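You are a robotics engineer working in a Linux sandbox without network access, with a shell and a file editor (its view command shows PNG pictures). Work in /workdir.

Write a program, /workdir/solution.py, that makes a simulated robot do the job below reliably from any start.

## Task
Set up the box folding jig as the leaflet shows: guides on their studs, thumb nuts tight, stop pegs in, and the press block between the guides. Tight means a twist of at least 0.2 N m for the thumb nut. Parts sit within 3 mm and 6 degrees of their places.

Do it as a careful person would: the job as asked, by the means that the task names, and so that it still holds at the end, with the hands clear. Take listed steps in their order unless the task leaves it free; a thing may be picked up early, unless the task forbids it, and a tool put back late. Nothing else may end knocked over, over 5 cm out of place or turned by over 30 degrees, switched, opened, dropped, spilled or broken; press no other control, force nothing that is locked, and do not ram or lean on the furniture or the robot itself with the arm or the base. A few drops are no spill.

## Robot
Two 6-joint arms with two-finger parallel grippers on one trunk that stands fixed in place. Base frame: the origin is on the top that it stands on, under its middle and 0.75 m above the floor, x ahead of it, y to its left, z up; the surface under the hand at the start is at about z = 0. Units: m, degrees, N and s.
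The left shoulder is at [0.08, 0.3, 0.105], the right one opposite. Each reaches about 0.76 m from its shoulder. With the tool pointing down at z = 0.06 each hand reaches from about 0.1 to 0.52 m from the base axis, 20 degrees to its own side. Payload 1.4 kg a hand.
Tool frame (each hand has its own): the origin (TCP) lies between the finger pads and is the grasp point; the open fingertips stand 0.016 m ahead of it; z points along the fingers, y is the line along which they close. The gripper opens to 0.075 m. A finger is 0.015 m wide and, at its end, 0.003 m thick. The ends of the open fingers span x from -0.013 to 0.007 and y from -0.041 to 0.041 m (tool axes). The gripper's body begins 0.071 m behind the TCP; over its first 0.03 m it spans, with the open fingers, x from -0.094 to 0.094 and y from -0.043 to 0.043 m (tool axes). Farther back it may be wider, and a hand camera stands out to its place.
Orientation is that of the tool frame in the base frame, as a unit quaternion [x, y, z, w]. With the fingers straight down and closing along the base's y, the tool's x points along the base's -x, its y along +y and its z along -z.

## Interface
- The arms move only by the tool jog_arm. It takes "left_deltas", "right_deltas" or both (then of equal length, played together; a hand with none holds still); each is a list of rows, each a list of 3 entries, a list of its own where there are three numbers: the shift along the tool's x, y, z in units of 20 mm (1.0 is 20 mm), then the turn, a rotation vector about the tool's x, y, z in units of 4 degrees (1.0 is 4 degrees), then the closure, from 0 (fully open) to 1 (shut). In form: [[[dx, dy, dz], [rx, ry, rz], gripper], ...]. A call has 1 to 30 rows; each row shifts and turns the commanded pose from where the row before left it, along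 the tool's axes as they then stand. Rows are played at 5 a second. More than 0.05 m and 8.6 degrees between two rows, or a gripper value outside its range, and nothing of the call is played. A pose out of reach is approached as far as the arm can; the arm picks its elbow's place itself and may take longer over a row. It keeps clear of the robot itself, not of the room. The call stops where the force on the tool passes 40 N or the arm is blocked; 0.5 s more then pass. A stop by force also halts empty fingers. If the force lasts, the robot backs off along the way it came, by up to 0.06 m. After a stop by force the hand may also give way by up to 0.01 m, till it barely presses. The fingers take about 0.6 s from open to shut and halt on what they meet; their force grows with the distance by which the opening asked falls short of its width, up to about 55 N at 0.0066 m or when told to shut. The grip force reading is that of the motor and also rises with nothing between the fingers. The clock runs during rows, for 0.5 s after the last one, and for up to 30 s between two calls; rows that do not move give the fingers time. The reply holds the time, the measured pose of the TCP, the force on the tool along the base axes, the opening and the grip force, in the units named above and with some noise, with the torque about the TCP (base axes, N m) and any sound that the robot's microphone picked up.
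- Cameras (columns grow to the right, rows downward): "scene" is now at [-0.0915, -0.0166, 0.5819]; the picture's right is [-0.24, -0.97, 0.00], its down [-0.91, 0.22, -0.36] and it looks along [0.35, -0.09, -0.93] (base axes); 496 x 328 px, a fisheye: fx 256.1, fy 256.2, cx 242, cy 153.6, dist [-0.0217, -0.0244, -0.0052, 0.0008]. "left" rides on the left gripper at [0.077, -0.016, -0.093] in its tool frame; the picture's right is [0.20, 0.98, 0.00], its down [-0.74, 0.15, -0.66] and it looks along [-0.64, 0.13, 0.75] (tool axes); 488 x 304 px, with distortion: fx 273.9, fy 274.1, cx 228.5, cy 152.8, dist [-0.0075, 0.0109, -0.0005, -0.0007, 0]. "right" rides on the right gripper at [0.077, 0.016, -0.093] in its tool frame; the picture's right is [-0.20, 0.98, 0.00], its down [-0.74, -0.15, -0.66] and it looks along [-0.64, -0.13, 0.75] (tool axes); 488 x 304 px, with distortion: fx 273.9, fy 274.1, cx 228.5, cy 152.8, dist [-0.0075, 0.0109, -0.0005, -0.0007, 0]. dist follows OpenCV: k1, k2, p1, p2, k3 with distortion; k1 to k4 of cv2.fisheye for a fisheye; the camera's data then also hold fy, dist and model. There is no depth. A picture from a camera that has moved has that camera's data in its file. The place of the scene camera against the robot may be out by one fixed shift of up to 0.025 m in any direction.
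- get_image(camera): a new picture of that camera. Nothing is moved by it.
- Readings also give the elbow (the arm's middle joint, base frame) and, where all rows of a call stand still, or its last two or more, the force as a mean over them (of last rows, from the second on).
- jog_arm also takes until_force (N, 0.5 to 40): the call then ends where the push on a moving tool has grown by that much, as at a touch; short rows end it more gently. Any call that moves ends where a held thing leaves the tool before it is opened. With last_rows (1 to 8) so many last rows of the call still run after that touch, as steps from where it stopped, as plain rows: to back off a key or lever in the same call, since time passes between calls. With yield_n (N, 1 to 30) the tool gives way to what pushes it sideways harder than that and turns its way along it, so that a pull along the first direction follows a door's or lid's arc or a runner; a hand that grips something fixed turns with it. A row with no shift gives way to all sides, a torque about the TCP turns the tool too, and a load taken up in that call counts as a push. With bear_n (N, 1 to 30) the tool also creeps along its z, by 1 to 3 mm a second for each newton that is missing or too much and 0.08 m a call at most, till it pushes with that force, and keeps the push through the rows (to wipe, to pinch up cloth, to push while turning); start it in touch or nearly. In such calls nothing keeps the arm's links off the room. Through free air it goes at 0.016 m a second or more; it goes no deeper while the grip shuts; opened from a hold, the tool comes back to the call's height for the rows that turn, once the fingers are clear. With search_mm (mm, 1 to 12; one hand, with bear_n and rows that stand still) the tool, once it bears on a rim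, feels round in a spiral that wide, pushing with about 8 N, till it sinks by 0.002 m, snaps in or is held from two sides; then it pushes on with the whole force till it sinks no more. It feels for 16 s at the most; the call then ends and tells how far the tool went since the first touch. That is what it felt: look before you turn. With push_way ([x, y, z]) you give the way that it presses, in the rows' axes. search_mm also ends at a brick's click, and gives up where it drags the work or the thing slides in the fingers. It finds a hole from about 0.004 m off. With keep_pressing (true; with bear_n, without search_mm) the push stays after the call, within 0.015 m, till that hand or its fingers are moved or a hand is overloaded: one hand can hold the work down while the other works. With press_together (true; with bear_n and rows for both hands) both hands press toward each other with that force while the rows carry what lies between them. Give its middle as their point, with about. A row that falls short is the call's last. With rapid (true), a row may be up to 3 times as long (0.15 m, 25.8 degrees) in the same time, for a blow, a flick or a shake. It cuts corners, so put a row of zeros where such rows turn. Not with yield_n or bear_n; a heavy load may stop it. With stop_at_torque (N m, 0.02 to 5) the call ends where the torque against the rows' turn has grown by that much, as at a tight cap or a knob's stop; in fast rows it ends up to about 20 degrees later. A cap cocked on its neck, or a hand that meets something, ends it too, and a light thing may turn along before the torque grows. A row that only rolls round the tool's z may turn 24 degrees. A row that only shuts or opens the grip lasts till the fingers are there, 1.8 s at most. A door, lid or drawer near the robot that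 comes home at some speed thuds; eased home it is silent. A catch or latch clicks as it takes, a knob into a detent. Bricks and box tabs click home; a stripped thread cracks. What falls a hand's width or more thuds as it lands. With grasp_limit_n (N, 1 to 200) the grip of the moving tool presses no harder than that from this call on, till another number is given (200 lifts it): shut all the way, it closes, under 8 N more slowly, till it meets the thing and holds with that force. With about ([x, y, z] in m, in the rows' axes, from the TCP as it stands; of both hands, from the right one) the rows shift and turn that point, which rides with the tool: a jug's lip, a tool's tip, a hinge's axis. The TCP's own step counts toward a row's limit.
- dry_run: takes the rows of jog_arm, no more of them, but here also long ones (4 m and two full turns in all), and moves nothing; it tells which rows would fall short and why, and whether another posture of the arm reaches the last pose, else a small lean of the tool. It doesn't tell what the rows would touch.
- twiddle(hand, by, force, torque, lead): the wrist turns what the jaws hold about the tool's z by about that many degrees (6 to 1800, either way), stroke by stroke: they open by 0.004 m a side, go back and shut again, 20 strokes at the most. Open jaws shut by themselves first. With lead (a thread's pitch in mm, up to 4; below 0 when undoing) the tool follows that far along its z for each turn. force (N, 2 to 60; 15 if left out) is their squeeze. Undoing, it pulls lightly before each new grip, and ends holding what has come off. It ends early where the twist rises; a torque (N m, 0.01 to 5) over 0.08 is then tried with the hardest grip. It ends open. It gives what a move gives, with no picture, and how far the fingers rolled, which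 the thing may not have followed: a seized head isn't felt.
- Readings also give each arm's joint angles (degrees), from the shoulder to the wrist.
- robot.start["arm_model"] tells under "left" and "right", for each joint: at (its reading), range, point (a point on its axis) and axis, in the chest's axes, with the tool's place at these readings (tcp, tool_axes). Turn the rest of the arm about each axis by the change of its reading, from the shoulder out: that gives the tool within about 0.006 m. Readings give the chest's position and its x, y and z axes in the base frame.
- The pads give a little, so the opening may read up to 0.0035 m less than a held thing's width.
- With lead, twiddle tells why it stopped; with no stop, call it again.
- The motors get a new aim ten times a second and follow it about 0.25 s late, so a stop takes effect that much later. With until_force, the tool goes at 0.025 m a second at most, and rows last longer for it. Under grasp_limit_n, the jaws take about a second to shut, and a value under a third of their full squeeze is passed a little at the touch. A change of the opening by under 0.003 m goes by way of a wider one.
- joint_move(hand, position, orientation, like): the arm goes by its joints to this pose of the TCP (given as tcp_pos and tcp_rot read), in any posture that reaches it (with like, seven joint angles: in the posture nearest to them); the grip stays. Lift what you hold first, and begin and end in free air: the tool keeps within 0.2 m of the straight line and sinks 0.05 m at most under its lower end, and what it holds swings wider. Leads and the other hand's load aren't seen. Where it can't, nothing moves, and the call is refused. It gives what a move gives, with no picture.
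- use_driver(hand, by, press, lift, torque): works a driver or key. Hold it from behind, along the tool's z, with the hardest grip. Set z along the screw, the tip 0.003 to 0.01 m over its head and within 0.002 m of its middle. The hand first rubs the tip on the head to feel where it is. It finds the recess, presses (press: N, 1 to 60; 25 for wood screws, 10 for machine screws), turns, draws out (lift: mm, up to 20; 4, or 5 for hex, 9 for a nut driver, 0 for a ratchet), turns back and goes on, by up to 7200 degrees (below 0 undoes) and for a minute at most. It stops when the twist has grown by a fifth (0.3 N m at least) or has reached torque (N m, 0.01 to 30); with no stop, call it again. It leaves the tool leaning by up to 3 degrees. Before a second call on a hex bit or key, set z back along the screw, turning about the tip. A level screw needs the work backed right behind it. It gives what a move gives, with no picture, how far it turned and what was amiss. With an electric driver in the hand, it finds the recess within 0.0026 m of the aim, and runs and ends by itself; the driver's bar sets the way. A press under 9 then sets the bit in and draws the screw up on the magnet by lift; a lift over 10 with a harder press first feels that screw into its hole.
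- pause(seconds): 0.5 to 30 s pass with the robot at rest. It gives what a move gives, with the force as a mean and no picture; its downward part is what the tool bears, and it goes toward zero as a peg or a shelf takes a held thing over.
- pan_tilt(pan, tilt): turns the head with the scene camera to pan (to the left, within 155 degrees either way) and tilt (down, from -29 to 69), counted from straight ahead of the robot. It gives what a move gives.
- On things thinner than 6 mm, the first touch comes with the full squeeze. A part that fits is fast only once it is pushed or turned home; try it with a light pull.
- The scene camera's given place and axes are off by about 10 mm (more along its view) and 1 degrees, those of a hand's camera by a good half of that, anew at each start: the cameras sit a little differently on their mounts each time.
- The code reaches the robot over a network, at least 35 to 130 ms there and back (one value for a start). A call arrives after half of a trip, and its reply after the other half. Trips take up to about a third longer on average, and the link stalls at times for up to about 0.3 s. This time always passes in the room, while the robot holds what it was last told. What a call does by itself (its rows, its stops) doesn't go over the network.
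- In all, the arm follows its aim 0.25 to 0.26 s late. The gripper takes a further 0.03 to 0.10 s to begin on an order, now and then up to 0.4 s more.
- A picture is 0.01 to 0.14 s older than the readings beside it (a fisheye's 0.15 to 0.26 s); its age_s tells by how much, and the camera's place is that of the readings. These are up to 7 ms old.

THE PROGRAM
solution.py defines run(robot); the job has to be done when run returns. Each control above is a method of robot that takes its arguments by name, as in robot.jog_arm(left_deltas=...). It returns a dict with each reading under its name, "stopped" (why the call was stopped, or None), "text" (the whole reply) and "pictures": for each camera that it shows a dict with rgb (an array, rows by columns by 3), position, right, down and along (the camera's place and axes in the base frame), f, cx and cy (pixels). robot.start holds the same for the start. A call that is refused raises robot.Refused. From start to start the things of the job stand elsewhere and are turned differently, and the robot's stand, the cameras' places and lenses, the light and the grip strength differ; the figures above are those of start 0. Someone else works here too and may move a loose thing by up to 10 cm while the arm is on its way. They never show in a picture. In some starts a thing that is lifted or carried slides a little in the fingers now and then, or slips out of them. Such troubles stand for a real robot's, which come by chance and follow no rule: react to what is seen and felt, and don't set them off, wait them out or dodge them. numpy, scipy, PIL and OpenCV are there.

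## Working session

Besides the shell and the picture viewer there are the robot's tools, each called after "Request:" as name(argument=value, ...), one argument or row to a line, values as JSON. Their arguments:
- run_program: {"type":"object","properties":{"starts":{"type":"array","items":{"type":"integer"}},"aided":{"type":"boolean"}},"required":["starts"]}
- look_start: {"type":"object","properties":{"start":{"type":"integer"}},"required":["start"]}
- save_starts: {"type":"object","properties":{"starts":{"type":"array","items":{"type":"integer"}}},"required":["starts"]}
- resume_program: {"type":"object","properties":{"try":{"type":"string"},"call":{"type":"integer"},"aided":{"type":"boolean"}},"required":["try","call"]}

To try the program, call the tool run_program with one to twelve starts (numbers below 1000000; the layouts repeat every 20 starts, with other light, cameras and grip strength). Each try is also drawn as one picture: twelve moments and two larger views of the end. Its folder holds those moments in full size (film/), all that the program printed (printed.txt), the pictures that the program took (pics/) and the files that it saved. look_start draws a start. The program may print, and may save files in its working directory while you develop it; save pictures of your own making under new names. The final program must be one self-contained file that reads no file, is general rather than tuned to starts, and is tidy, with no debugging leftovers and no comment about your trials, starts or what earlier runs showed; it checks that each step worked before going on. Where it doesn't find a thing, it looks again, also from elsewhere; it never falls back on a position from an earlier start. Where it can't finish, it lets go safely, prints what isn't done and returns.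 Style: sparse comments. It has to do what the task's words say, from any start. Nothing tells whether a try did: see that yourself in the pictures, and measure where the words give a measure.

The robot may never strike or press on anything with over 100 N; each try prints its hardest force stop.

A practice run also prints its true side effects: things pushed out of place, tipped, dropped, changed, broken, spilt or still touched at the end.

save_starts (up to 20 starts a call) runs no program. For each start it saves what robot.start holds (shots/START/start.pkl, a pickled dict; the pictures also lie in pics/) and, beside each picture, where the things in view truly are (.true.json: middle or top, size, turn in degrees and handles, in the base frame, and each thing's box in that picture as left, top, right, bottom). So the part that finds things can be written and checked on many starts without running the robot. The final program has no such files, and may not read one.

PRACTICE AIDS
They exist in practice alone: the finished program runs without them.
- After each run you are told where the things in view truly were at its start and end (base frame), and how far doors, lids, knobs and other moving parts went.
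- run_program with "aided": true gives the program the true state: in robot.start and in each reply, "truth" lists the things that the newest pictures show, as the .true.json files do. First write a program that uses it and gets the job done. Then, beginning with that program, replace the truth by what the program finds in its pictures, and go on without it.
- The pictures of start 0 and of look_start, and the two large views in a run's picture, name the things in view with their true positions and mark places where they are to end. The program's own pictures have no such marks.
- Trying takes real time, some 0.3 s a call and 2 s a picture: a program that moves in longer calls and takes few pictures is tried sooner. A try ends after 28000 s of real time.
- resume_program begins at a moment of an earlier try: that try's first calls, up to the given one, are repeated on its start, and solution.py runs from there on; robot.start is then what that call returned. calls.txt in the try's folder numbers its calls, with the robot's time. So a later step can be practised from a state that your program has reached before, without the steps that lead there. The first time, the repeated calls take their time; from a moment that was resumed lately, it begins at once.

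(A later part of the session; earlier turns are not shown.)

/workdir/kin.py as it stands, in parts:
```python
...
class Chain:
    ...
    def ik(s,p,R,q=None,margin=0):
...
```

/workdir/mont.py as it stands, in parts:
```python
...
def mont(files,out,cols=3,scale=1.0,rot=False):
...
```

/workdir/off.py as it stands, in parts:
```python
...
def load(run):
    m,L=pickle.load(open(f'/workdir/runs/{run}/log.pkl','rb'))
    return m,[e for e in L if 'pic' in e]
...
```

```bash
cd /workdir; cat ba.py; echo ------; cat ba2.py; echo ------; cat an2.py; echo -----; cat off.py; cat mont.py; cat solution.py
```

```text
from off import *
import scipy.sparse as sp, scipy.sparse.linalg as spl
TH=dict(mx=57.,my=66.,zp=20.,sx=113.,sy=122.,px=90.,py=99.,sr=3.5,pr=3.2,sh=41.,ph=30.,hx=104.,hy=113.,hr=4.5,
 gf=6.,gw0=18.,gw1=13.,gt=7.,gk=20.,gin=0.,h1=50.,h2=27.,r1=3.6,r2=3.3,gL=68.,gH=44.,wb=58.,wy=42.,
 nr=13.,nb=4.,nbr=8.,nh=16.,nhr=3.,pgr=8.,pgz=20.,pgk=46.,pgt=5.,pgh=52.,bx=59.5,by=68.5,bh=12.,kr=15.,kz=60.,kh=66.)
def ring(x,y,z,r,n=16): return lathe([(r,z)],x,y,n)*MM
def shapes(t):
    t=NS(**t); S={}
    S['board']=shape('grey',[Piece(box(-160,160,-370,370,0,8),1)])
    S['plate']=shape('plate',[Piece(box(-134.5,134.5,-143.5,143.5,8,t.zp))],[(ring(-t.hx,t.hy,t.zp,t.hr),1),(ring(t.hx,-t.hy,t.zp,t.hr),1)])
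    S['mat']=shape('green',[Piece(box(-t.mx,t.mx,-t.my,t.my,t.zp+0.0,t.zp+0.1),1)])
    S['studs']=shape('none',[Piece(lathe([(t.sr,t.zp),(t.sr,t.sh-2),(t.sr-1,t.sh)],x,y,12)) for x,y in ((t.sx,0),(-t.sx,0),(0,t.sy),(0,-t.sy))]+[Piece(lathe([(t.pr,t.zp),(t.pr,t.ph-2),(t.pr-1,t.ph)],x,y,12)) for x,y in ((t.px,0),(-t.px,0),(0,t.py),(0,-t.py))])
    for c,w in (('blue',t.wb),('yellow',t.wy)):
        o=-t.gL/2
        S[c]=shape(c,[Piece(extrude([(o+1,0),(o+t.gL,0),(o+t.gL,t.gf),(o+1,t.gf)],w-0.02),1),Piece(extrude([(o,0),(o+t.gw0,0),(o+t.gw0+t.gin,t.gH),(o+t.gw0+t.gin-t.gt,t.gH),(o,t.gk)],w),1)],[(ring(o+t.h1,0,t.gf,t.r1),1),(ring(o+t.h2,0,t.gf,t.r2),1)])
    S['nut']=shape('yellow',[Piece(lathe([(t.nr,t.nb),(t.nr,t.nh)],sides=24),1),Piece(lathe([(t.nbr,0),(t.nbr,t.nb+0.1)],sides=16))],[(ring(0,0,t.nh,t.nhr),1)])
    S['peg']=shape('red',[Piece(lathe([(t.pgr,t.pgz),(t.pgr,t.pgk),(t.pgt,t.pgh)],sides=20),1)])
    S['block']=shape('wood',[Piece(box(-t.bx,t.bx,-t.by,t.by,0,t.bh),1),Piece(lathe([(10,t.bh),(10,50)])),Piece(lathe([(11,t.kz-12),(t.kr,t.kz-5),(t.kr,t.kz),(t.kr-4,t.kh)]),1)])
    return S
def verts(s): return np.vstack([p.points for p in s.pieces]+[r for r,_ in s.rims])
def edges(s):
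    o=0;E=[]
    for p in s.pieces: E.append(p.edges[:,:2]+o); o+=len(p.points)
    for r,_ in s.rims: k=np.arange(len(r)); E.append(np.c_[k,np.roll(k,1)]+o); o+=len(r)
    return np.vstack(E)
def bary(s,pts):
    V=verts(s);E=edges(s);a=V[E[:,0]];d=V[E[:,1]]-a
    t=np.clip(((pts[:,None]-a)*d).sum(2)/(d*d).sum(1),0,1); k=np.argmin(norm(pts[:,None]-a-t[...,None]*d),1)
    return E[k],t[np.arange(len(k)),k]
def world(truth,S):
    P=[t for t in truth if t['name']=='jig plate'][0]['centre']; B=[]
    def add(n,T,free):
        b=Bd(S[n],T); b.n=n; b.free=free; b.T0=T.copy(); B.append(b)
    for n in ('board','plate','mat','studs'): add(n,flat(P[0],P[1],0),False)
    for t in truth:
        x,y,_=t['centre']; a=t['yaw']*DEG
        if 'guide' in t['name']: add(t['name'].split()[0],flat(x,y,0.008,a-np.pi/2),True)
        if 'nut' in t['name']: add('nut',flat(x,y,0.008),True)
        if 'peg' in t['name']: add('peg',flat(x,y,0),True)
        if 'block' in t['name']: add('block',flat(x,y,0.008),True)
    return B
def grad(v,W,n):
    Pc=apply(inv(v.T),W); u=v.lens(Pc)
    return np.stack([((v.lens(Pc+1e-5*e)-u)*n).sum(1)/1e-5 for e in np.eye(3)],1)@v.T[:3,:3].T
def meas(v,b,B,reach,mask,spacing=4):
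    pts,px,n,rim=visible_outline(v,b,B,spacing)
    if not len(pts): return None
    col=b.shape.colour
    if col=='plate': col='green'
    s=find_edges(v,col,px,n,rim,reach)
    ok=np.isfinite(s)&(v.sample(mask,px[:,None])[:,0]<0.1)
    if b.n=='board': ok&=np.abs(pts[:,1])+0*pts[:,0]>0 ; ok&=pts[:,0]<0.155; ok&=(v.sample(v.maps['wood'],(px+n*(np.nan_to_num(s)+4)[:,None])[:,None])[:,0]>0.5)&(pts[:,2]>0.007)
    if not ok.any(): return None
    return pts[ok],px[ok],n[ok],s[ok]
def masks(P):
    M={}
    for h in ('left','right'):
        A=np.array([e['pic']['rgb'].mean(2) for e in P if e['cam']==h and e[h+'_width']>0.07]); s=np.percentile(A,90,axis=0)
        M[h]=cv2.dilate((s<0.62*np.median(s[:100])).astype(np.float32),np.ones((11,11)))
    return M
def align(v,B,mask,sig=(0.012,0.06)):
    T0=v.T.copy(); Pi=np.diag([1/sig[0]**2]*3+[1/sig[1]**2]*3)
    for reach in (40,30,20,12,8,5,3,3):
        Js=[];rs=[]
        for b in B:
            m=meas(v,b,B,reach,mask,7)
            if m is None: continue
            W=apply(b.T,m[0]); g=grad(v,W,m[2]); Js.append(-np.c_[g,np.cross(W-v.T[:3,3],g)]); rs.append(m[3])
        J=np.vstack(Js); r=np.concatenate(rs); d=np.zeros(6); e=offset(v.T,T0)
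        for k in (1,0.5,0.25,0.25):
            w=1/(1+((r-J@d)/max(0.5,reach*k*0.5))**2)**2/max(1,reach/3)**2
            d=np.linalg.solve(J.T@(J*w[:,None])+Pi,J.T@(w*r)-Pi@e)
        v.T=moved(v.T,d)
    return len(r),np.median(np.abs(r-J@d))
if __name__=='__main__':
    D=[]
    for run in ('006_start7','006_start13'):
        m,P=load(run); M=masks(P); S=shapes(TH)
        tr={(t['name'],tuple(t['centre'])):t for e in P for t in e['truth'] if t['centre'][2]<0.1}
        B=world(list(tr.values()),S); V=[]
        for i,e in enumerate(P):
            h=e['cam']
            if h=='scene' or e[h+'_width']<0.07: continue
            v=View(e['pic']); v.T0=v.T.copy(); q=align(v,B,M[h]); print(run,i,q,offset(v.T,v.T0)*([1000]*3+[57.3]*3)); V.append((i,v.T))
        D.append((run,V))
    pickle.dump(D,open('/tmp/al.pkl','wb'))
    m,P=load('006_start7'); ims=[]
    tr={(t['name'],tuple(t['centre'])):t for e in P for t in e['truth'] if t['centre'][2]<0.1}; B=world(list(tr.values()),S)
    for i,T in D[0][1][::7]:
        v=View(P[i]['pic']); v.T=T; ims.append(draw(P[i]['pic'],v,B))
    mont(ims,'/tmp/a.png',3)
------
from ba import *
TH.update(pickle.load(open('ba.pkl','rb'))[0]); TH.update(hx=96.,hy=105.,hr=4.,r1=3.4,r2=3.4,nhr=3.,nh=16.,nr=12.7)
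FIX={'sx','sy','px','py','sr','pr','sh','ph'}
K=[k for k in TH if k not in FIX]
D=[r[:2] for r in pickle.load(open('ba.pkl','rb'))[1]]
runs=[]
for run,V in D:
    m,P=load(run); M=masks(P)
    tr={(t['name'],tuple(t['centre'])):t for e in P for t in e['truth'] if t['centre'][2]<0.1}
    B=world(list(tr.values()),shapes(TH)); Vs=[]
    for i,T in V:
        v=View(P[i]['pic']); v.T=T; v.i=i; v.mask=M[P[i]['cam']]; Vs.append(v)
    runs.append((run,B,Vs,P))
TH0=dict(TH)
for it in range(7):
    S=shapes(TH); dV={n:[] for n in S}
    for k in K:
        S2=shapes({**TH,k:TH[k]+0.01})
        for n in S: dV[n].append((verts(S2[n])-verts(S[n]))/0.01)
    dV={n:np.array(v) for n,v in dV.items()}
    n=len(K); 
    for run,B,Vs,P in runs:
        for b in B:
            b.shape=S[b.n]
            if b.free: b.k=n; n+=3
        for v in Vs: v.k=n; n+=6
    H=np.zeros((n,n)); g=np.zeros(n); allr={}
    for run,B,Vs,P in runs:
        for v in Vs:
            for b in B:
                m=meas(v,b,B,4 if it<3 else 3,v.mask,3)
                if m is None: continue
                W=apply(b.T,m[0]); G=grad(v,W,m[2]); E,t=bary(b.shape,m[0])
                dP=dV[b.n][:,E[:,0]]*(1-t)[:,None]+dV[b.n][:,E[:,1]]*t[:,None]
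                J=[(dP*(G@b.T[:3,:3])).sum(2).T,-G,-np.cross(W-v.T[:3,3],G)]; idx=list(range(len(K)))+list(range(v.k,v.k+6))
                if b.free: J+= [G[:,:2],np.cross(W-b.T[:3,3],G)[:,2:]]; idx+=list(range(b.k,b.k+3))
                J=np.hstack(J); w=1/(1+(m[3]/(1.5 if it<3 else 0.6))**2)**2
                H[np.ix_(idx,idx)]+=J.T@(J*w[:,None]); g[idx]+=J.T@(w*m[3]); allr.setdefault(b.n,[]).append(m[3])
        for b in B:
            if b.free:
                e=offset(b.T,b.T0)[[0,1,5]]; w=np.array([1/0.0003**2*30,1/0.0003**2*30,1/0.006**2*30 if b.n not in('nut','peg') else 1e8])
                H[b.k:b.k+3,b.k:b.k+3]+=np.diag(w); g[b.k:b.k+3]-=w*e
    for i,k in enumerate(K): H[i,i]+=0.1
    H+=np.eye(n)*1e-3
    d=np.linalg.solve(H,g)
    for i,k in enumerate(K): TH[k]+=float(np.clip(d[i],-2,2))
    for run,B,Vs,P in runs:
        for b in B:
            if b.free: b.T=moved(b.T,np.r_[d[b.k:b.k+2],0,0,0,d[b.k+2]])
        for v in Vs: v.T=moved(v.T,d[v.k:v.k+6])
    print(it,{k:(len(np.concatenate(r)),round(float(np.median(np.concatenate(r))),2),round(float(np.median(np.abs(np.concatenate(r)))),2)) for k,r in allr.items()})
print({k:round(v,2) for k,v in TH.items()})
for run,B,Vs,P in runs:
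    for b in B:
        if b.free: print(b.n,offset(b.T,b.T0)[[0,1,5]]*[1000,1000,57.3],end='; ')
pickle.dump((TH,[(run,[(v.i,v.T) for v in Vs],[b.T for b in B]) for run,B,Vs,P in runs]),open('ba.pkl','wb'))
run,B,Vs,P=runs[0]
mont([draw(P[v.i]['pic'],v,B,scale=2)[:420,100:800] for v in Vs if v.i in (30,36,44,56,92,98,110,4)],'/tmp/a.png',2)
------
from off import *
from kin import Chain
from scipy.optimize import least_squares
TH,R=pickle.load(open('ba.pkl','rb'))
def gravity(P,A,p):
    # lever features per joint: torque of unit masses at elbow, wrist, tool
    pts=[P[2],P[3],0.4*p+0.6*P[5]]
    return np.array([[np.cross(m-P[j],-Z)@A[j] if j<=k else 0 for m,k in zip(pts,(1,2,5))] for j in range(6)])
for run,V,BT in R:
  m,L=pickle.load(open(f'runs/{run}/log.pkl','rb')); P=[e for e in L if 'pic' in e]
  for h in ('left','right'):
    c=Chain(m[h],np.array([0,0,0.105])); rows=[]
    for i,T in V:
        e=P[i]
        if e['cam']!=h: continue
        k=[j for j,x in enumerate(L) if x is e][0]
        q=np.radians(np.array(e[h+'_joint angles'])[c.k]); qc,_=c.ik(*e['cmd'],q=q); qp=np.radians(np.array(L[k-2][h+'_joint angles'])[c.k])
        v=View(e['pic']); tool=frame(Rotation.from_quat(e[h+'_tcp_rot']).as_matrix(),e[h+'_tcp_pos'])
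        p,Rr,J,PP,A=c.fk(q,True)
        rows.append(NS(i=i,q=q,T=T,M=inv(tool)@v.T,lag=qc-q,dq=q-qp,G=gravity(PP,A,p)))
    M0=rows[0].M
    def model(x,r,use):
        d=x[6:12].copy()
        if 'g' in use: d=d+x[12:18]*(r.G@[1.0,1.0,0.8]/0.3)
        if 'b' in use: d=d+x[18:24]*np.tanh(r.dq/0.01)
        if 's' in use: d=d+x[24:30]*(r.q-c.at)
        p,Rr=c.fk(r.q+d); T=frame(Rr,p)@moved(M0,x[:6])
        if 'B' in use: T=frame(rot(x[33:36]),x[30:33])@T
        return T
    for use in ('','g','b','gb','gbs','gbB','gbsB'):
        def f(x):
            o=np.array([offset(r.T,model(x,r,use)) for r in rows])*([1000]*3+[57.3*3]*3)
            return np.r_[o.ravel(),x[:3]/0.005,x[3:6]/0.01,x[6:30]/0.05,x[30:36]/0.01]
        s=least_squares(f,np.zeros(36),loss='soft_l1'); o=s.fun[:len(rows)*6].reshape(-1,6)/([1]*3+[3]*3)
        print(run,h,use.ljust(5),'rms',o.std(0))
        if use in('gb','gbsB'): print('     mount',s.x[:6]*([1000]*3+[57.3]*3),'off',s.x[6:12]*57.3,'g',s.x[12:18]*57.3,'b',s.x[18:24]*57.3,'\n     s',s.x[24:30]*100,'B',s.x[30:]*([1000]*3+[57.3]*3))
-----
import sys; sys.path.insert(0,'/workdir/src')
from c_vision import *
import pickle
from mont import mont
from types import SimpleNamespace as NS
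np.set_printoptions(suppress=True,linewidth=200,precision=2)
class Bd:
    def __init__(s,shape,T): s.shape=shape; s.T=T
def shape(colour,pieces,rims=()): return NS(colour=colour,pieces=pieces,rims=list(rims))
def load(run):
    m,L=pickle.load(open(f'/workdir/runs/{run}/log.pkl','rb'))
    return m,[e for e in L if 'pic' in e]
def draw(pic,view,bodies,which=None,scale=1,edges=False):
    im=cv2.resize(np.ascontiguousarray(pic['rgb'][:,:,::-1]),None,fx=scale,fy=scale,interpolation=cv2.INTER_CUBIC)
    for b in which or bodies:
        _,px,n,rim=visible_outline(view,b,bodies,2.0)
        for p in px: cv2.circle(im,tuple(np.round(((p+0.5)*scale-0.5)*16).astype(int)),8,(255,0,255),-1,cv2.LINE_AA,4)
    return im
import sys,cv2,numpy as np
def mont(files,out,cols=3,scale=1.0,rot=False):
    ims=[]
    for f in files:
        im=cv2.imread(f) if isinstance(f,str) else f
        if rot: im=im[::-1,::-1]
        im=cv2.resize(im,None,fx=scale,fy=scale,interpolation=cv2.INTER_CUBIC)
        if isinstance(f,str): cv2.putText(im,f.split('/')[-1][:-4],(3,14),0,0.5,(255,0,255),1)
        ims.append(im)
    H=max(i.shape[0] for i in ims);W=max(i.shape[1] for i in ims)
    ims=[np.pad(i,((0,H-i.shape[0]),(0,W-i.shape[1]),(0,0))) for i in ims]
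    while len(ims)%cols: ims.append(ims[0]*0)
    cv2.imwrite(out,np.vstack([np.hstack(ims[i:i+cols]) for i in range(0,len(ims),cols)]))
if __name__=='__main__':
    mont(sys.argv[5:],sys.argv[1],int(sys.argv[2]),float(sys.argv[3]),int(sys.argv[4]))
import sys; sys.path.insert(0,'/workdir')
from dev0 import *
def run(robot):
    d=D(robot); rng=np.random.default_rng(1)
    T={t['name']:t for t in robot.start['truth']}
    P=np.array(T['jig plate']['centre'])
    robot.pan_tilt(pan=0,tilt=50)
    for h in ('left','right'):
        c=d.C[h]; sg=1 if h=='left' else -1
        d.jm(h,[0.36,0.27*sg,0.125],ori(0))
        def sample(aim,spread,z0,z1,n,yawr=90):
            out=[]
            while len(out)<n:
                R=rot(rng.normal(0,0.1,3)*[1,1,0])@ori(0,0,rng.uniform(-yawr,yawr)-30*sg)
                z=rng.uniform(z0,z1)
                cam=R@np.array([0.077,-0.016*sg,-0.093]); al=R@np.array([-0.5,0.1*sg,0.86])
                t=aim+np.r_[rng.uniform(-spread,spread,2),0]
                k=(t[2]-z-cam[2])/al[2]
                p=t-al*k-cam
                q,e=c.ik(p,R,margin=0.05)
                if e<1e-4 and p[0]<P[0]+0.09 and (p+cam)[0]<P[0]+0.12 and p[1]*sg>-0.12: out.append((q[5],p,R))
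            out.sort(key=lambda a:a[0])
            return [o[1:] for o in out]
        d.tag='plate'
        for i,(p,R) in enumerate(sample(P*[1,1,0]+[0,0,0.02],0.05,0.08,0.12,30)):
            d.move(h,p,R,g=[0,1,0,0.5,0,0.75,0,0.25][i%8],quiet=True,nmin=4); d.pic(h)
        p,R=d.cmd[h]; d.move(h,[p[0]-0.02,p[1]+0.03*sg,0.12],R,quiet=True)
        d.tag='parts'
        aims=[(0.068,0.21),(-0.057,0.21),(0,0.27)] if h=='left' else [(-0.048,-0.21),(-0.115,-0.24),(0.07,-0.26)]
        for k,a in enumerate(aims):
            S=sample(np.array([P[0]+a[0],P[1]+a[1],0.02]),0.012,0.095 if h=='left' else 0.11,0.115,9,125)
            for p,R in S[::(1 if k%2 else -1)]:
                d.move(h,p,R,g=0,quiet=True,nmin=4); d.pic(h)
        d.tag='hand'
        for yaw in (-90,0,90):
            d.move(h,[0.3,0.2*sg,0.13],ori(0,0,yaw),quiet=True); d.pic('scene',h)
        d.move(h,[0.3,0.33*sg,0.13],ori(0),quiet=True)
    d.save()
```

View /workdir/start0/pics/000_scene.png

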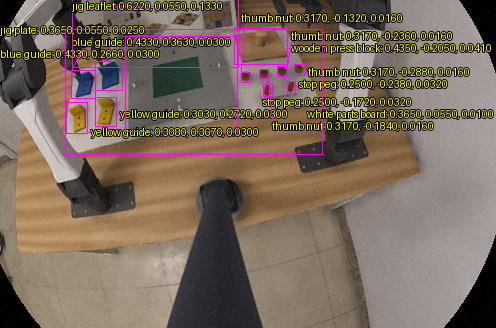

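View /workdir/start0/pics/000_left.png

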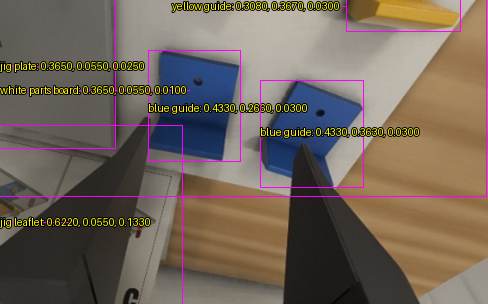

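```bash
cd /workdir; ls runs/006_start7/pics | head -8; ls runs/006_start7/pics/*.png | wc -l; python - <<'E'
from off import *
m,P=load('006_start7')
ims=[np.ascontiguousarray(P[i]['pic']['rgb'][:,:,::-1]) for i in (0,1,3,5,7,36,57,58,92,98,104,110)]
mont(ims,'/tmp/a.png',3)
import pickle
print(pickle.load(open('ba.pkl','rb'))[0])
print(m['left'])
E
```

```text
000_left.json
000_left.png
000_right.json
000_right.png
000_scene.json
000_scene.png
006_left.json
006_left.png
123
{'mx': 60.15422239385145, 'my': 69.10649442818321, 'zp': 20.52066327328656, 'sx': 113.0, 'sy': 122.0, 'px': 90.0, 'py': 99.0, 'sr': 3.5, 'pr': 3.2, 'sh': 41.0, 'ph': 30.0, 'hx': 96.13128042925732, 'hy': 104.89649314879273, 'hr': 4.523591724278542, 'gf': 8.75029002080606, 'gw0': 13.652029024648321, 'gw1': 13.0, 'gt': 5.8178093010171885, 'gk': 24.15228230815599, 'gin': -0.10703995891539754, 'h1': 52.01945073604791, 'h2': 28.10099456156866, 'r1': 3.599516888977663, 'r2': 3.46373173307298, 'gL': 67.57835103544816, 'gH': 44.187474343106, 'wb': 57.50959261632174, 'wy': 41.63236423272354, 'nr': 12.77518460702853, 'nb': 5.903726433484828, 'nbr': 8.0, 'nh': 16.953893521994267, 'nhr': 3.268847965964808, 'pgr': 7.9649911253630385, 'pgz': 20.7520257554864, 'pgk': 44.33317653261768, 'pgt': 5.3448133655183465, 'pgh': 52.052635832898865, 'bx': 58.18698636626252, 'by': 67.82039559576738, 'bh': 12.091674470164287, 'kr': 17.947155294751287, 'kz': 60.26868409518598, 'kh': 65.9490618312923}
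{'at': [0.54, 24.91, 0.0, 74.95, 79.88, 88.83, 0.94], 'range': [[-148.0, 173.0], [-88.0, 118.0], [0.0, 0.0], [2.0, 175.0], [-88.0, 88.0], [2.0, 178.0], [-118.0, 118.0]], 'point': [[0.06, 0.3, -0.0409], [0.08, 0.2998, 0.0], [0.08, 0.2998, 0.0], [0.1912, 0.2987, 0.2395], [0.4429, 0.2964, 0.2566], [0.4827, 0.296, 0.1828], [0.4433, 0.2957, 0.1473]], 'axis': [[0.0, 0.0, -1.0], [0.0094, 1.0, 0.0], [0.0, 0.0, 0.0], [0.0094, 1.0, 0.0], [0.0094, 1.0, 0.0], [0.9999, -0.0094, 0.0043], [-0.0041, 0.0204, 0.9998]], 'slides': [False, False, False, False, False, False, False], 'tcp': [0.3999, 0.2927, 0.0161], 'tool_axes': [[-1.0, -0.0071, -0.004], [-0.007, 0.9998, -0.0204], [0.0041, -0.0204, -0.9998]]}
```

View /tmp/a.png

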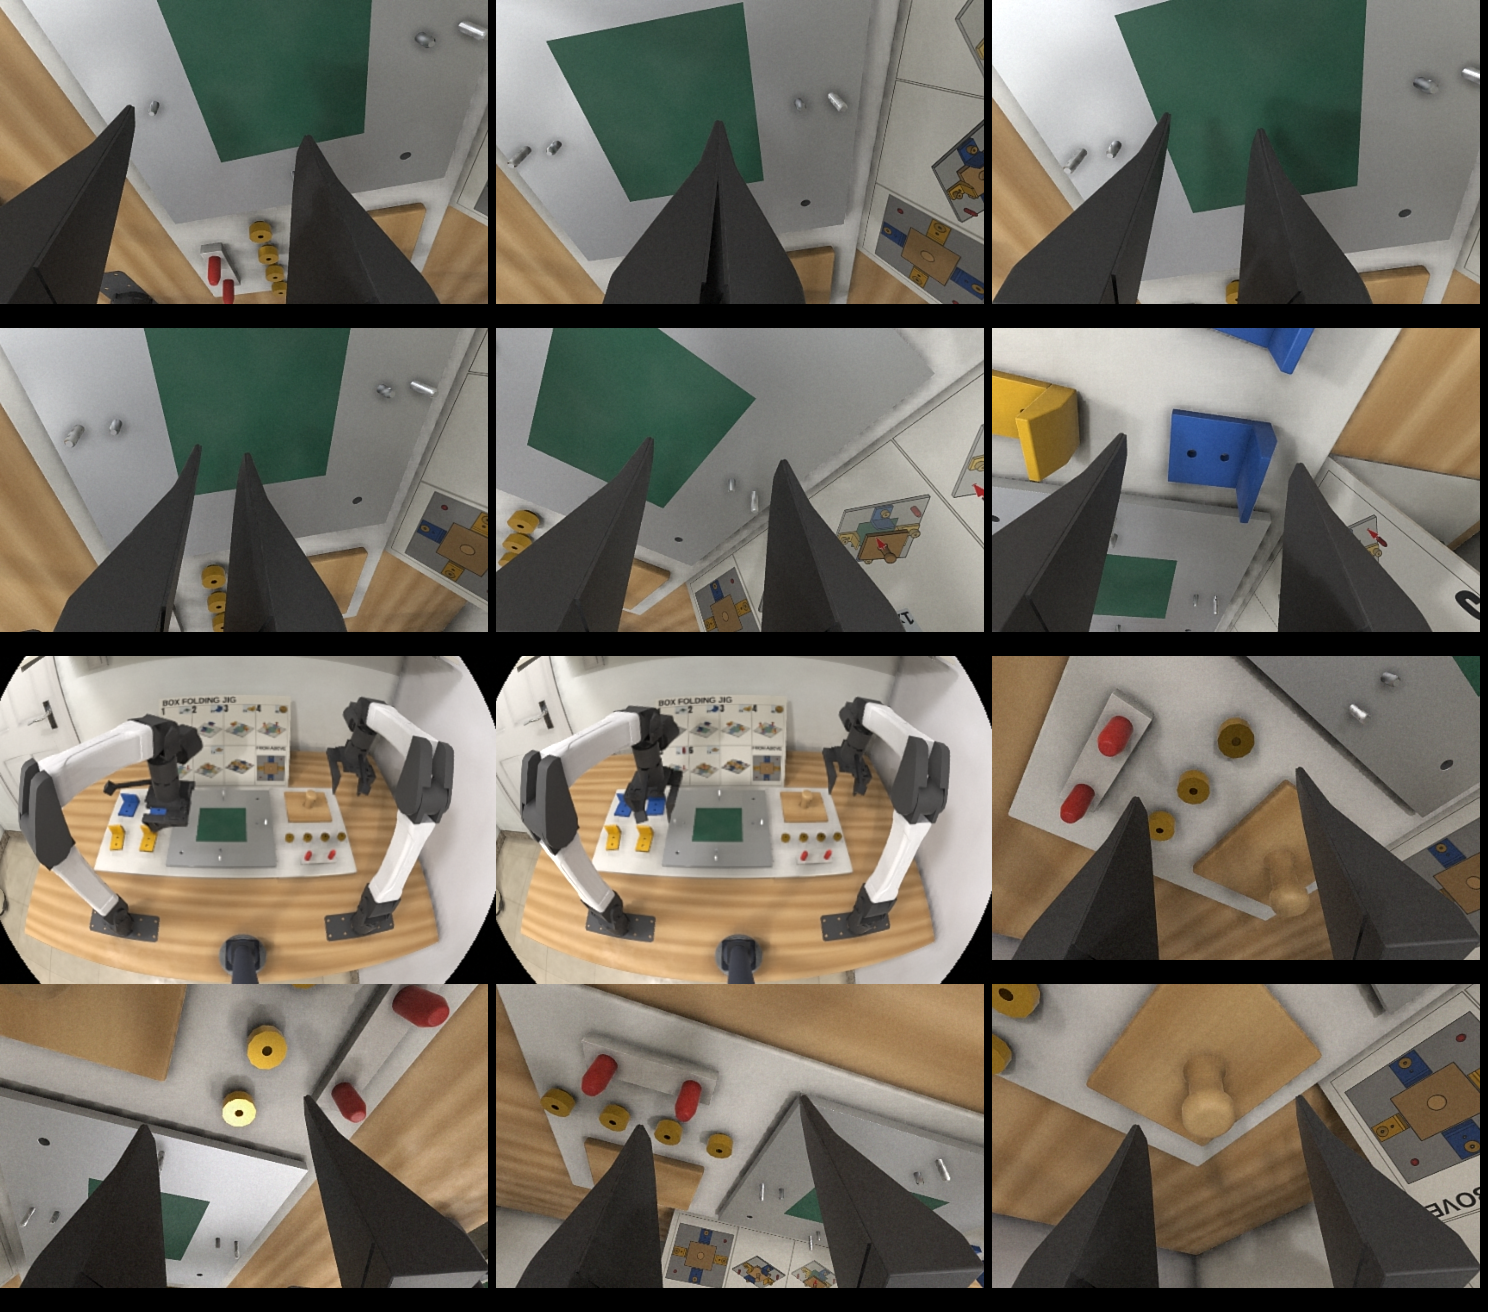

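```bash
cd /workdir; python - <<'E'
import pickle,numpy as np
from kin import *
np.set_printoptions(suppress=True,linewidth=200,precision=2)
m,L=pickle.load(open('runs/005_start7/log.pkl','rb'))
print(len(L)); 
c=Chain(m['left'],np.array([0,0,0.105]))
import itertools
print([(k,len(list(g))) for k,g in itertools.groupby([str(e['tag']) for e in L])])
print(L[5]['text'])
Q=[];C=[]
for e in L:
    q=np.radians(np.array(e['left_joint angles'])[c.k]); qc,_=c.ik(*e['cmd'],q=q); Q.append(q);C.append(qc)
Q=np.degrees(Q);C=np.degrees(C)
try:
    import matplotlib; matplotlib.use('Agg'); import matplotlib.pyplot as plt
    f,a=plt.subplots(6,1,figsize=(14,12))
    for j in range(6): a[j].plot(C[:,j],'.-'); a[j].plot(Q[:,j],'.-')
    f.savefig('/tmp/a.png')
    print('plot')
except Exception as e: print(e)
E
```

```text
290
[('', 2), ('j0', 48), ('j1', 48), ('j2', 48), ('j3', 48), ('j4', 48), ('j5', 48)]
time_s: 6.5
left_tcp_pos: [0.3369, 0.0583, 0.1048]
left_tcp_rot: [0.008, 1.0, -0.007, -0.005]
left_wrist_force: [-3.8, 2.5, -1.5]
left_torque: [-0.06, 0.03, -0.03]
left_width: 0.0
left_grip_force: 40.8
left_joint angles: [36.6, 29.6, 0.0, 71.9, 78.5, 89.0, 35.7]
left_elbow: [0.1811, 0.2102, 0.335]
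right_tcp_pos: [0.3965, -0.2925, 0.1275]
right_tcp_rot: [0.005, 1.0, 0.01, -0.017]
right_wrist_force: [-0.8, -0.4, -0.6]
right_torque: [0.0, -0.02, 0.0]
right_width: 0.075
right_grip_force: 0.2
right_joint angles: [0.6, 26.4, 0.0, 71.7, 83.7, 88.8, 1.1]
right_elbow: [0.198, -0.2991, 0.3409]
left joints allow a turn about the tool's z of: [160.0, -80.0]
chest position: [0.0002, 0.0, 0.1049]
chest axes: [[1.0, 0.0, 0.0], [0.0, 1.0, 0.0], [0.0, 0.0, 1.0]]
head pan, tilt: [-4.8, 44.7]
No module named 'matplotlib'
```

```bash
cd /workdir; cat > plot.py <<'E'
import cv2,numpy as np
COL=[(255,0,0),(0,0,255),(0,150,0),(200,0,200),(0,160,200),(90,90,90)]
def panel(series,title='',W=700,H=200,x=None):
    im=np.full((H,W,3),255,np.uint8)
    a=np.concatenate([np.asarray(s,float) for s in series]); lo,hi=np.nanmin(a),np.nanmax(a); hi=max(hi,lo+1e-9)
    f=lambda v:(H-10-(v-lo)/(hi-lo)*(H-25))
    st=10**np.floor(np.log10((hi-lo)/1.5)); st=st*(2 if (hi-lo)/st>9 else 1)
    for g in np.arange(np.ceil(lo/st),np.floor(hi/st)+1)*st:
        cv2.line(im,(35,int(f(g))),(W,int(f(g))),(220,220,220)); cv2.putText(im,'%g'%round(g,6),(0,int(f(g))+4),0,0.35,(0,0,0))
    for k,s in enumerate(series):
        xs=np.arange(len(s)) if x is None else np.asarray(x,float); xs=40+(xs-xs.min())/max(1e-9,np.ptp(xs))*(W-50)
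        P=np.c_[xs,f(np.asarray(s,float))].astype(np.int32); cv2.polylines(im,[P],False,COL[k%6],1,cv2.LINE_AA)
        if len(s)<150:
            for p in P: cv2.circle(im,tuple(map(int,p)),2,COL[k%6],-1)
    cv2.putText(im,title,(45,12),0,0.45,(0,0,0)); return im
E
python - <<'E'
import pickle,numpy as np
from kin import *
from plot import *; from mont import mont
m,L=pickle.load(open('runs/005_start7/log.pkl','rb'))
c=Chain(m['left'],np.array([0,0,0.105]))
ims=[]
for j in range(6):
    Q=[];C=[]
    for e in L:
        if e['tag']!='j%d'%j: continue
        q=np.radians(np.array(e['left_joint angles'])[c.k]); qc,_=c.ik(*e['cmd'],q=q); Q.append(q);C.append(qc)
    Q=np.degrees(Q);C=np.degrees(C)
    ims.append(panel([C[:,j],Q[:,j]],'J%d'%(j+1),H=280))
mont(ims,'/tmp/a.png',2)
E
```

```text
(no output)
```

View /tmp/a.png

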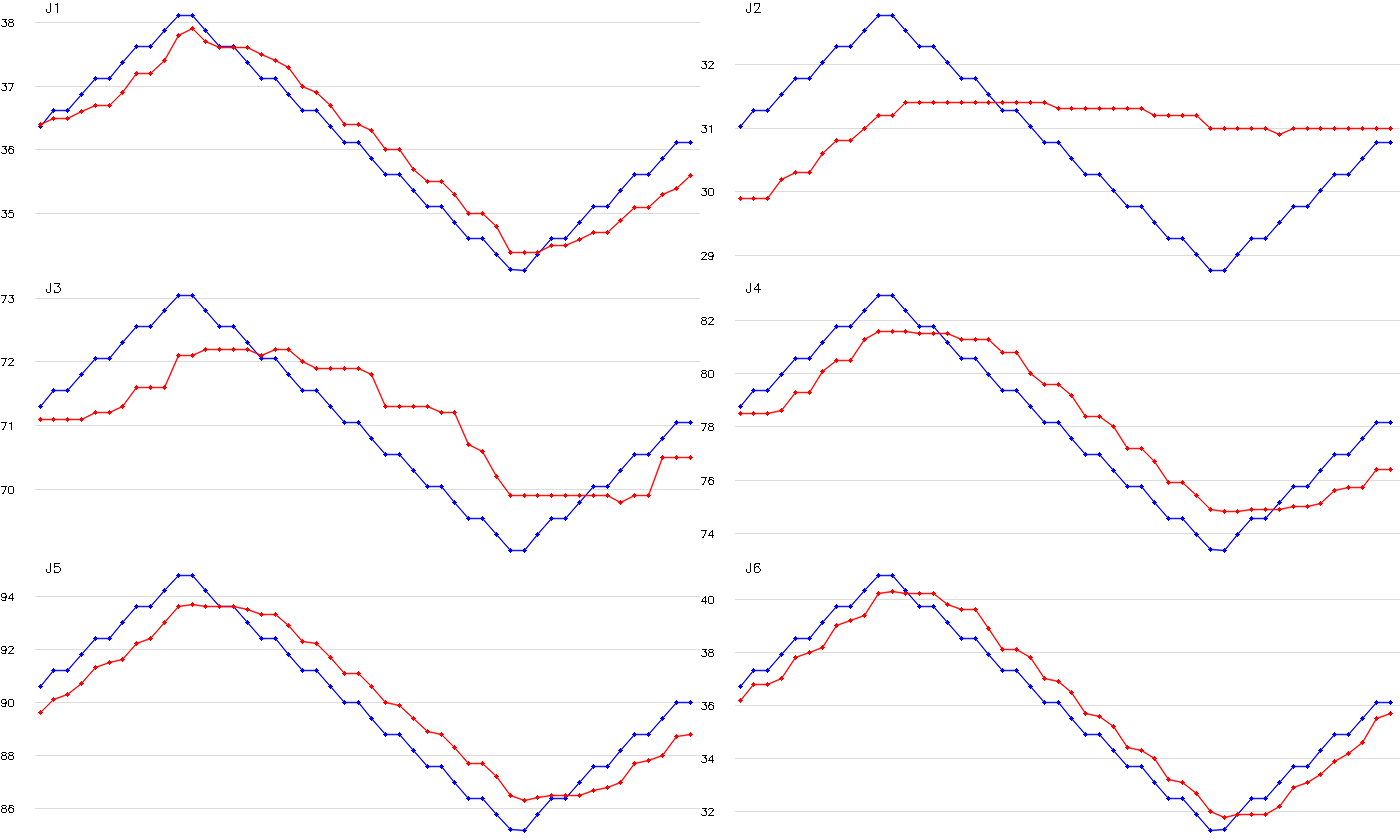

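```bash
cd /workdir; python - <<'E'
from off import *
m,P=load('006_start7')
ims=[]
for h in ('left','right'):
  for lo,hi in ((0.07,1),(0.03,0.04),(-1,0.003)):
    A=np.array([e['pic']['rgb'] for e in P if e['cam']==h and lo<e[h+'_width']<hi]).astype(float); a=A.mean(0)
    ims.append(np.clip(a*2.2,0,255).astype(np.uint8)[80:,:,::-1])
mont([ims[i] for i in (0,3,1,4,2,5)],'/tmp/a.png',2,1.7)
print(sorted({round(e[e['cam']+'_width'],4) for e in P if e['cam']!='scene'}))
print(P[0]['pic']['position'],P[0]['pic']['right'])
E
```

```text
[0.0, 0.0182, 0.0185, 0.0188, 0.019, 0.037, 0.0375, 0.0381, 0.0557, 0.056, 0.0566, 0.0745, 0.0748, 0.075]
[0.35 0.15 0.2 ] [ 0.97 -0.23  0.01]
```

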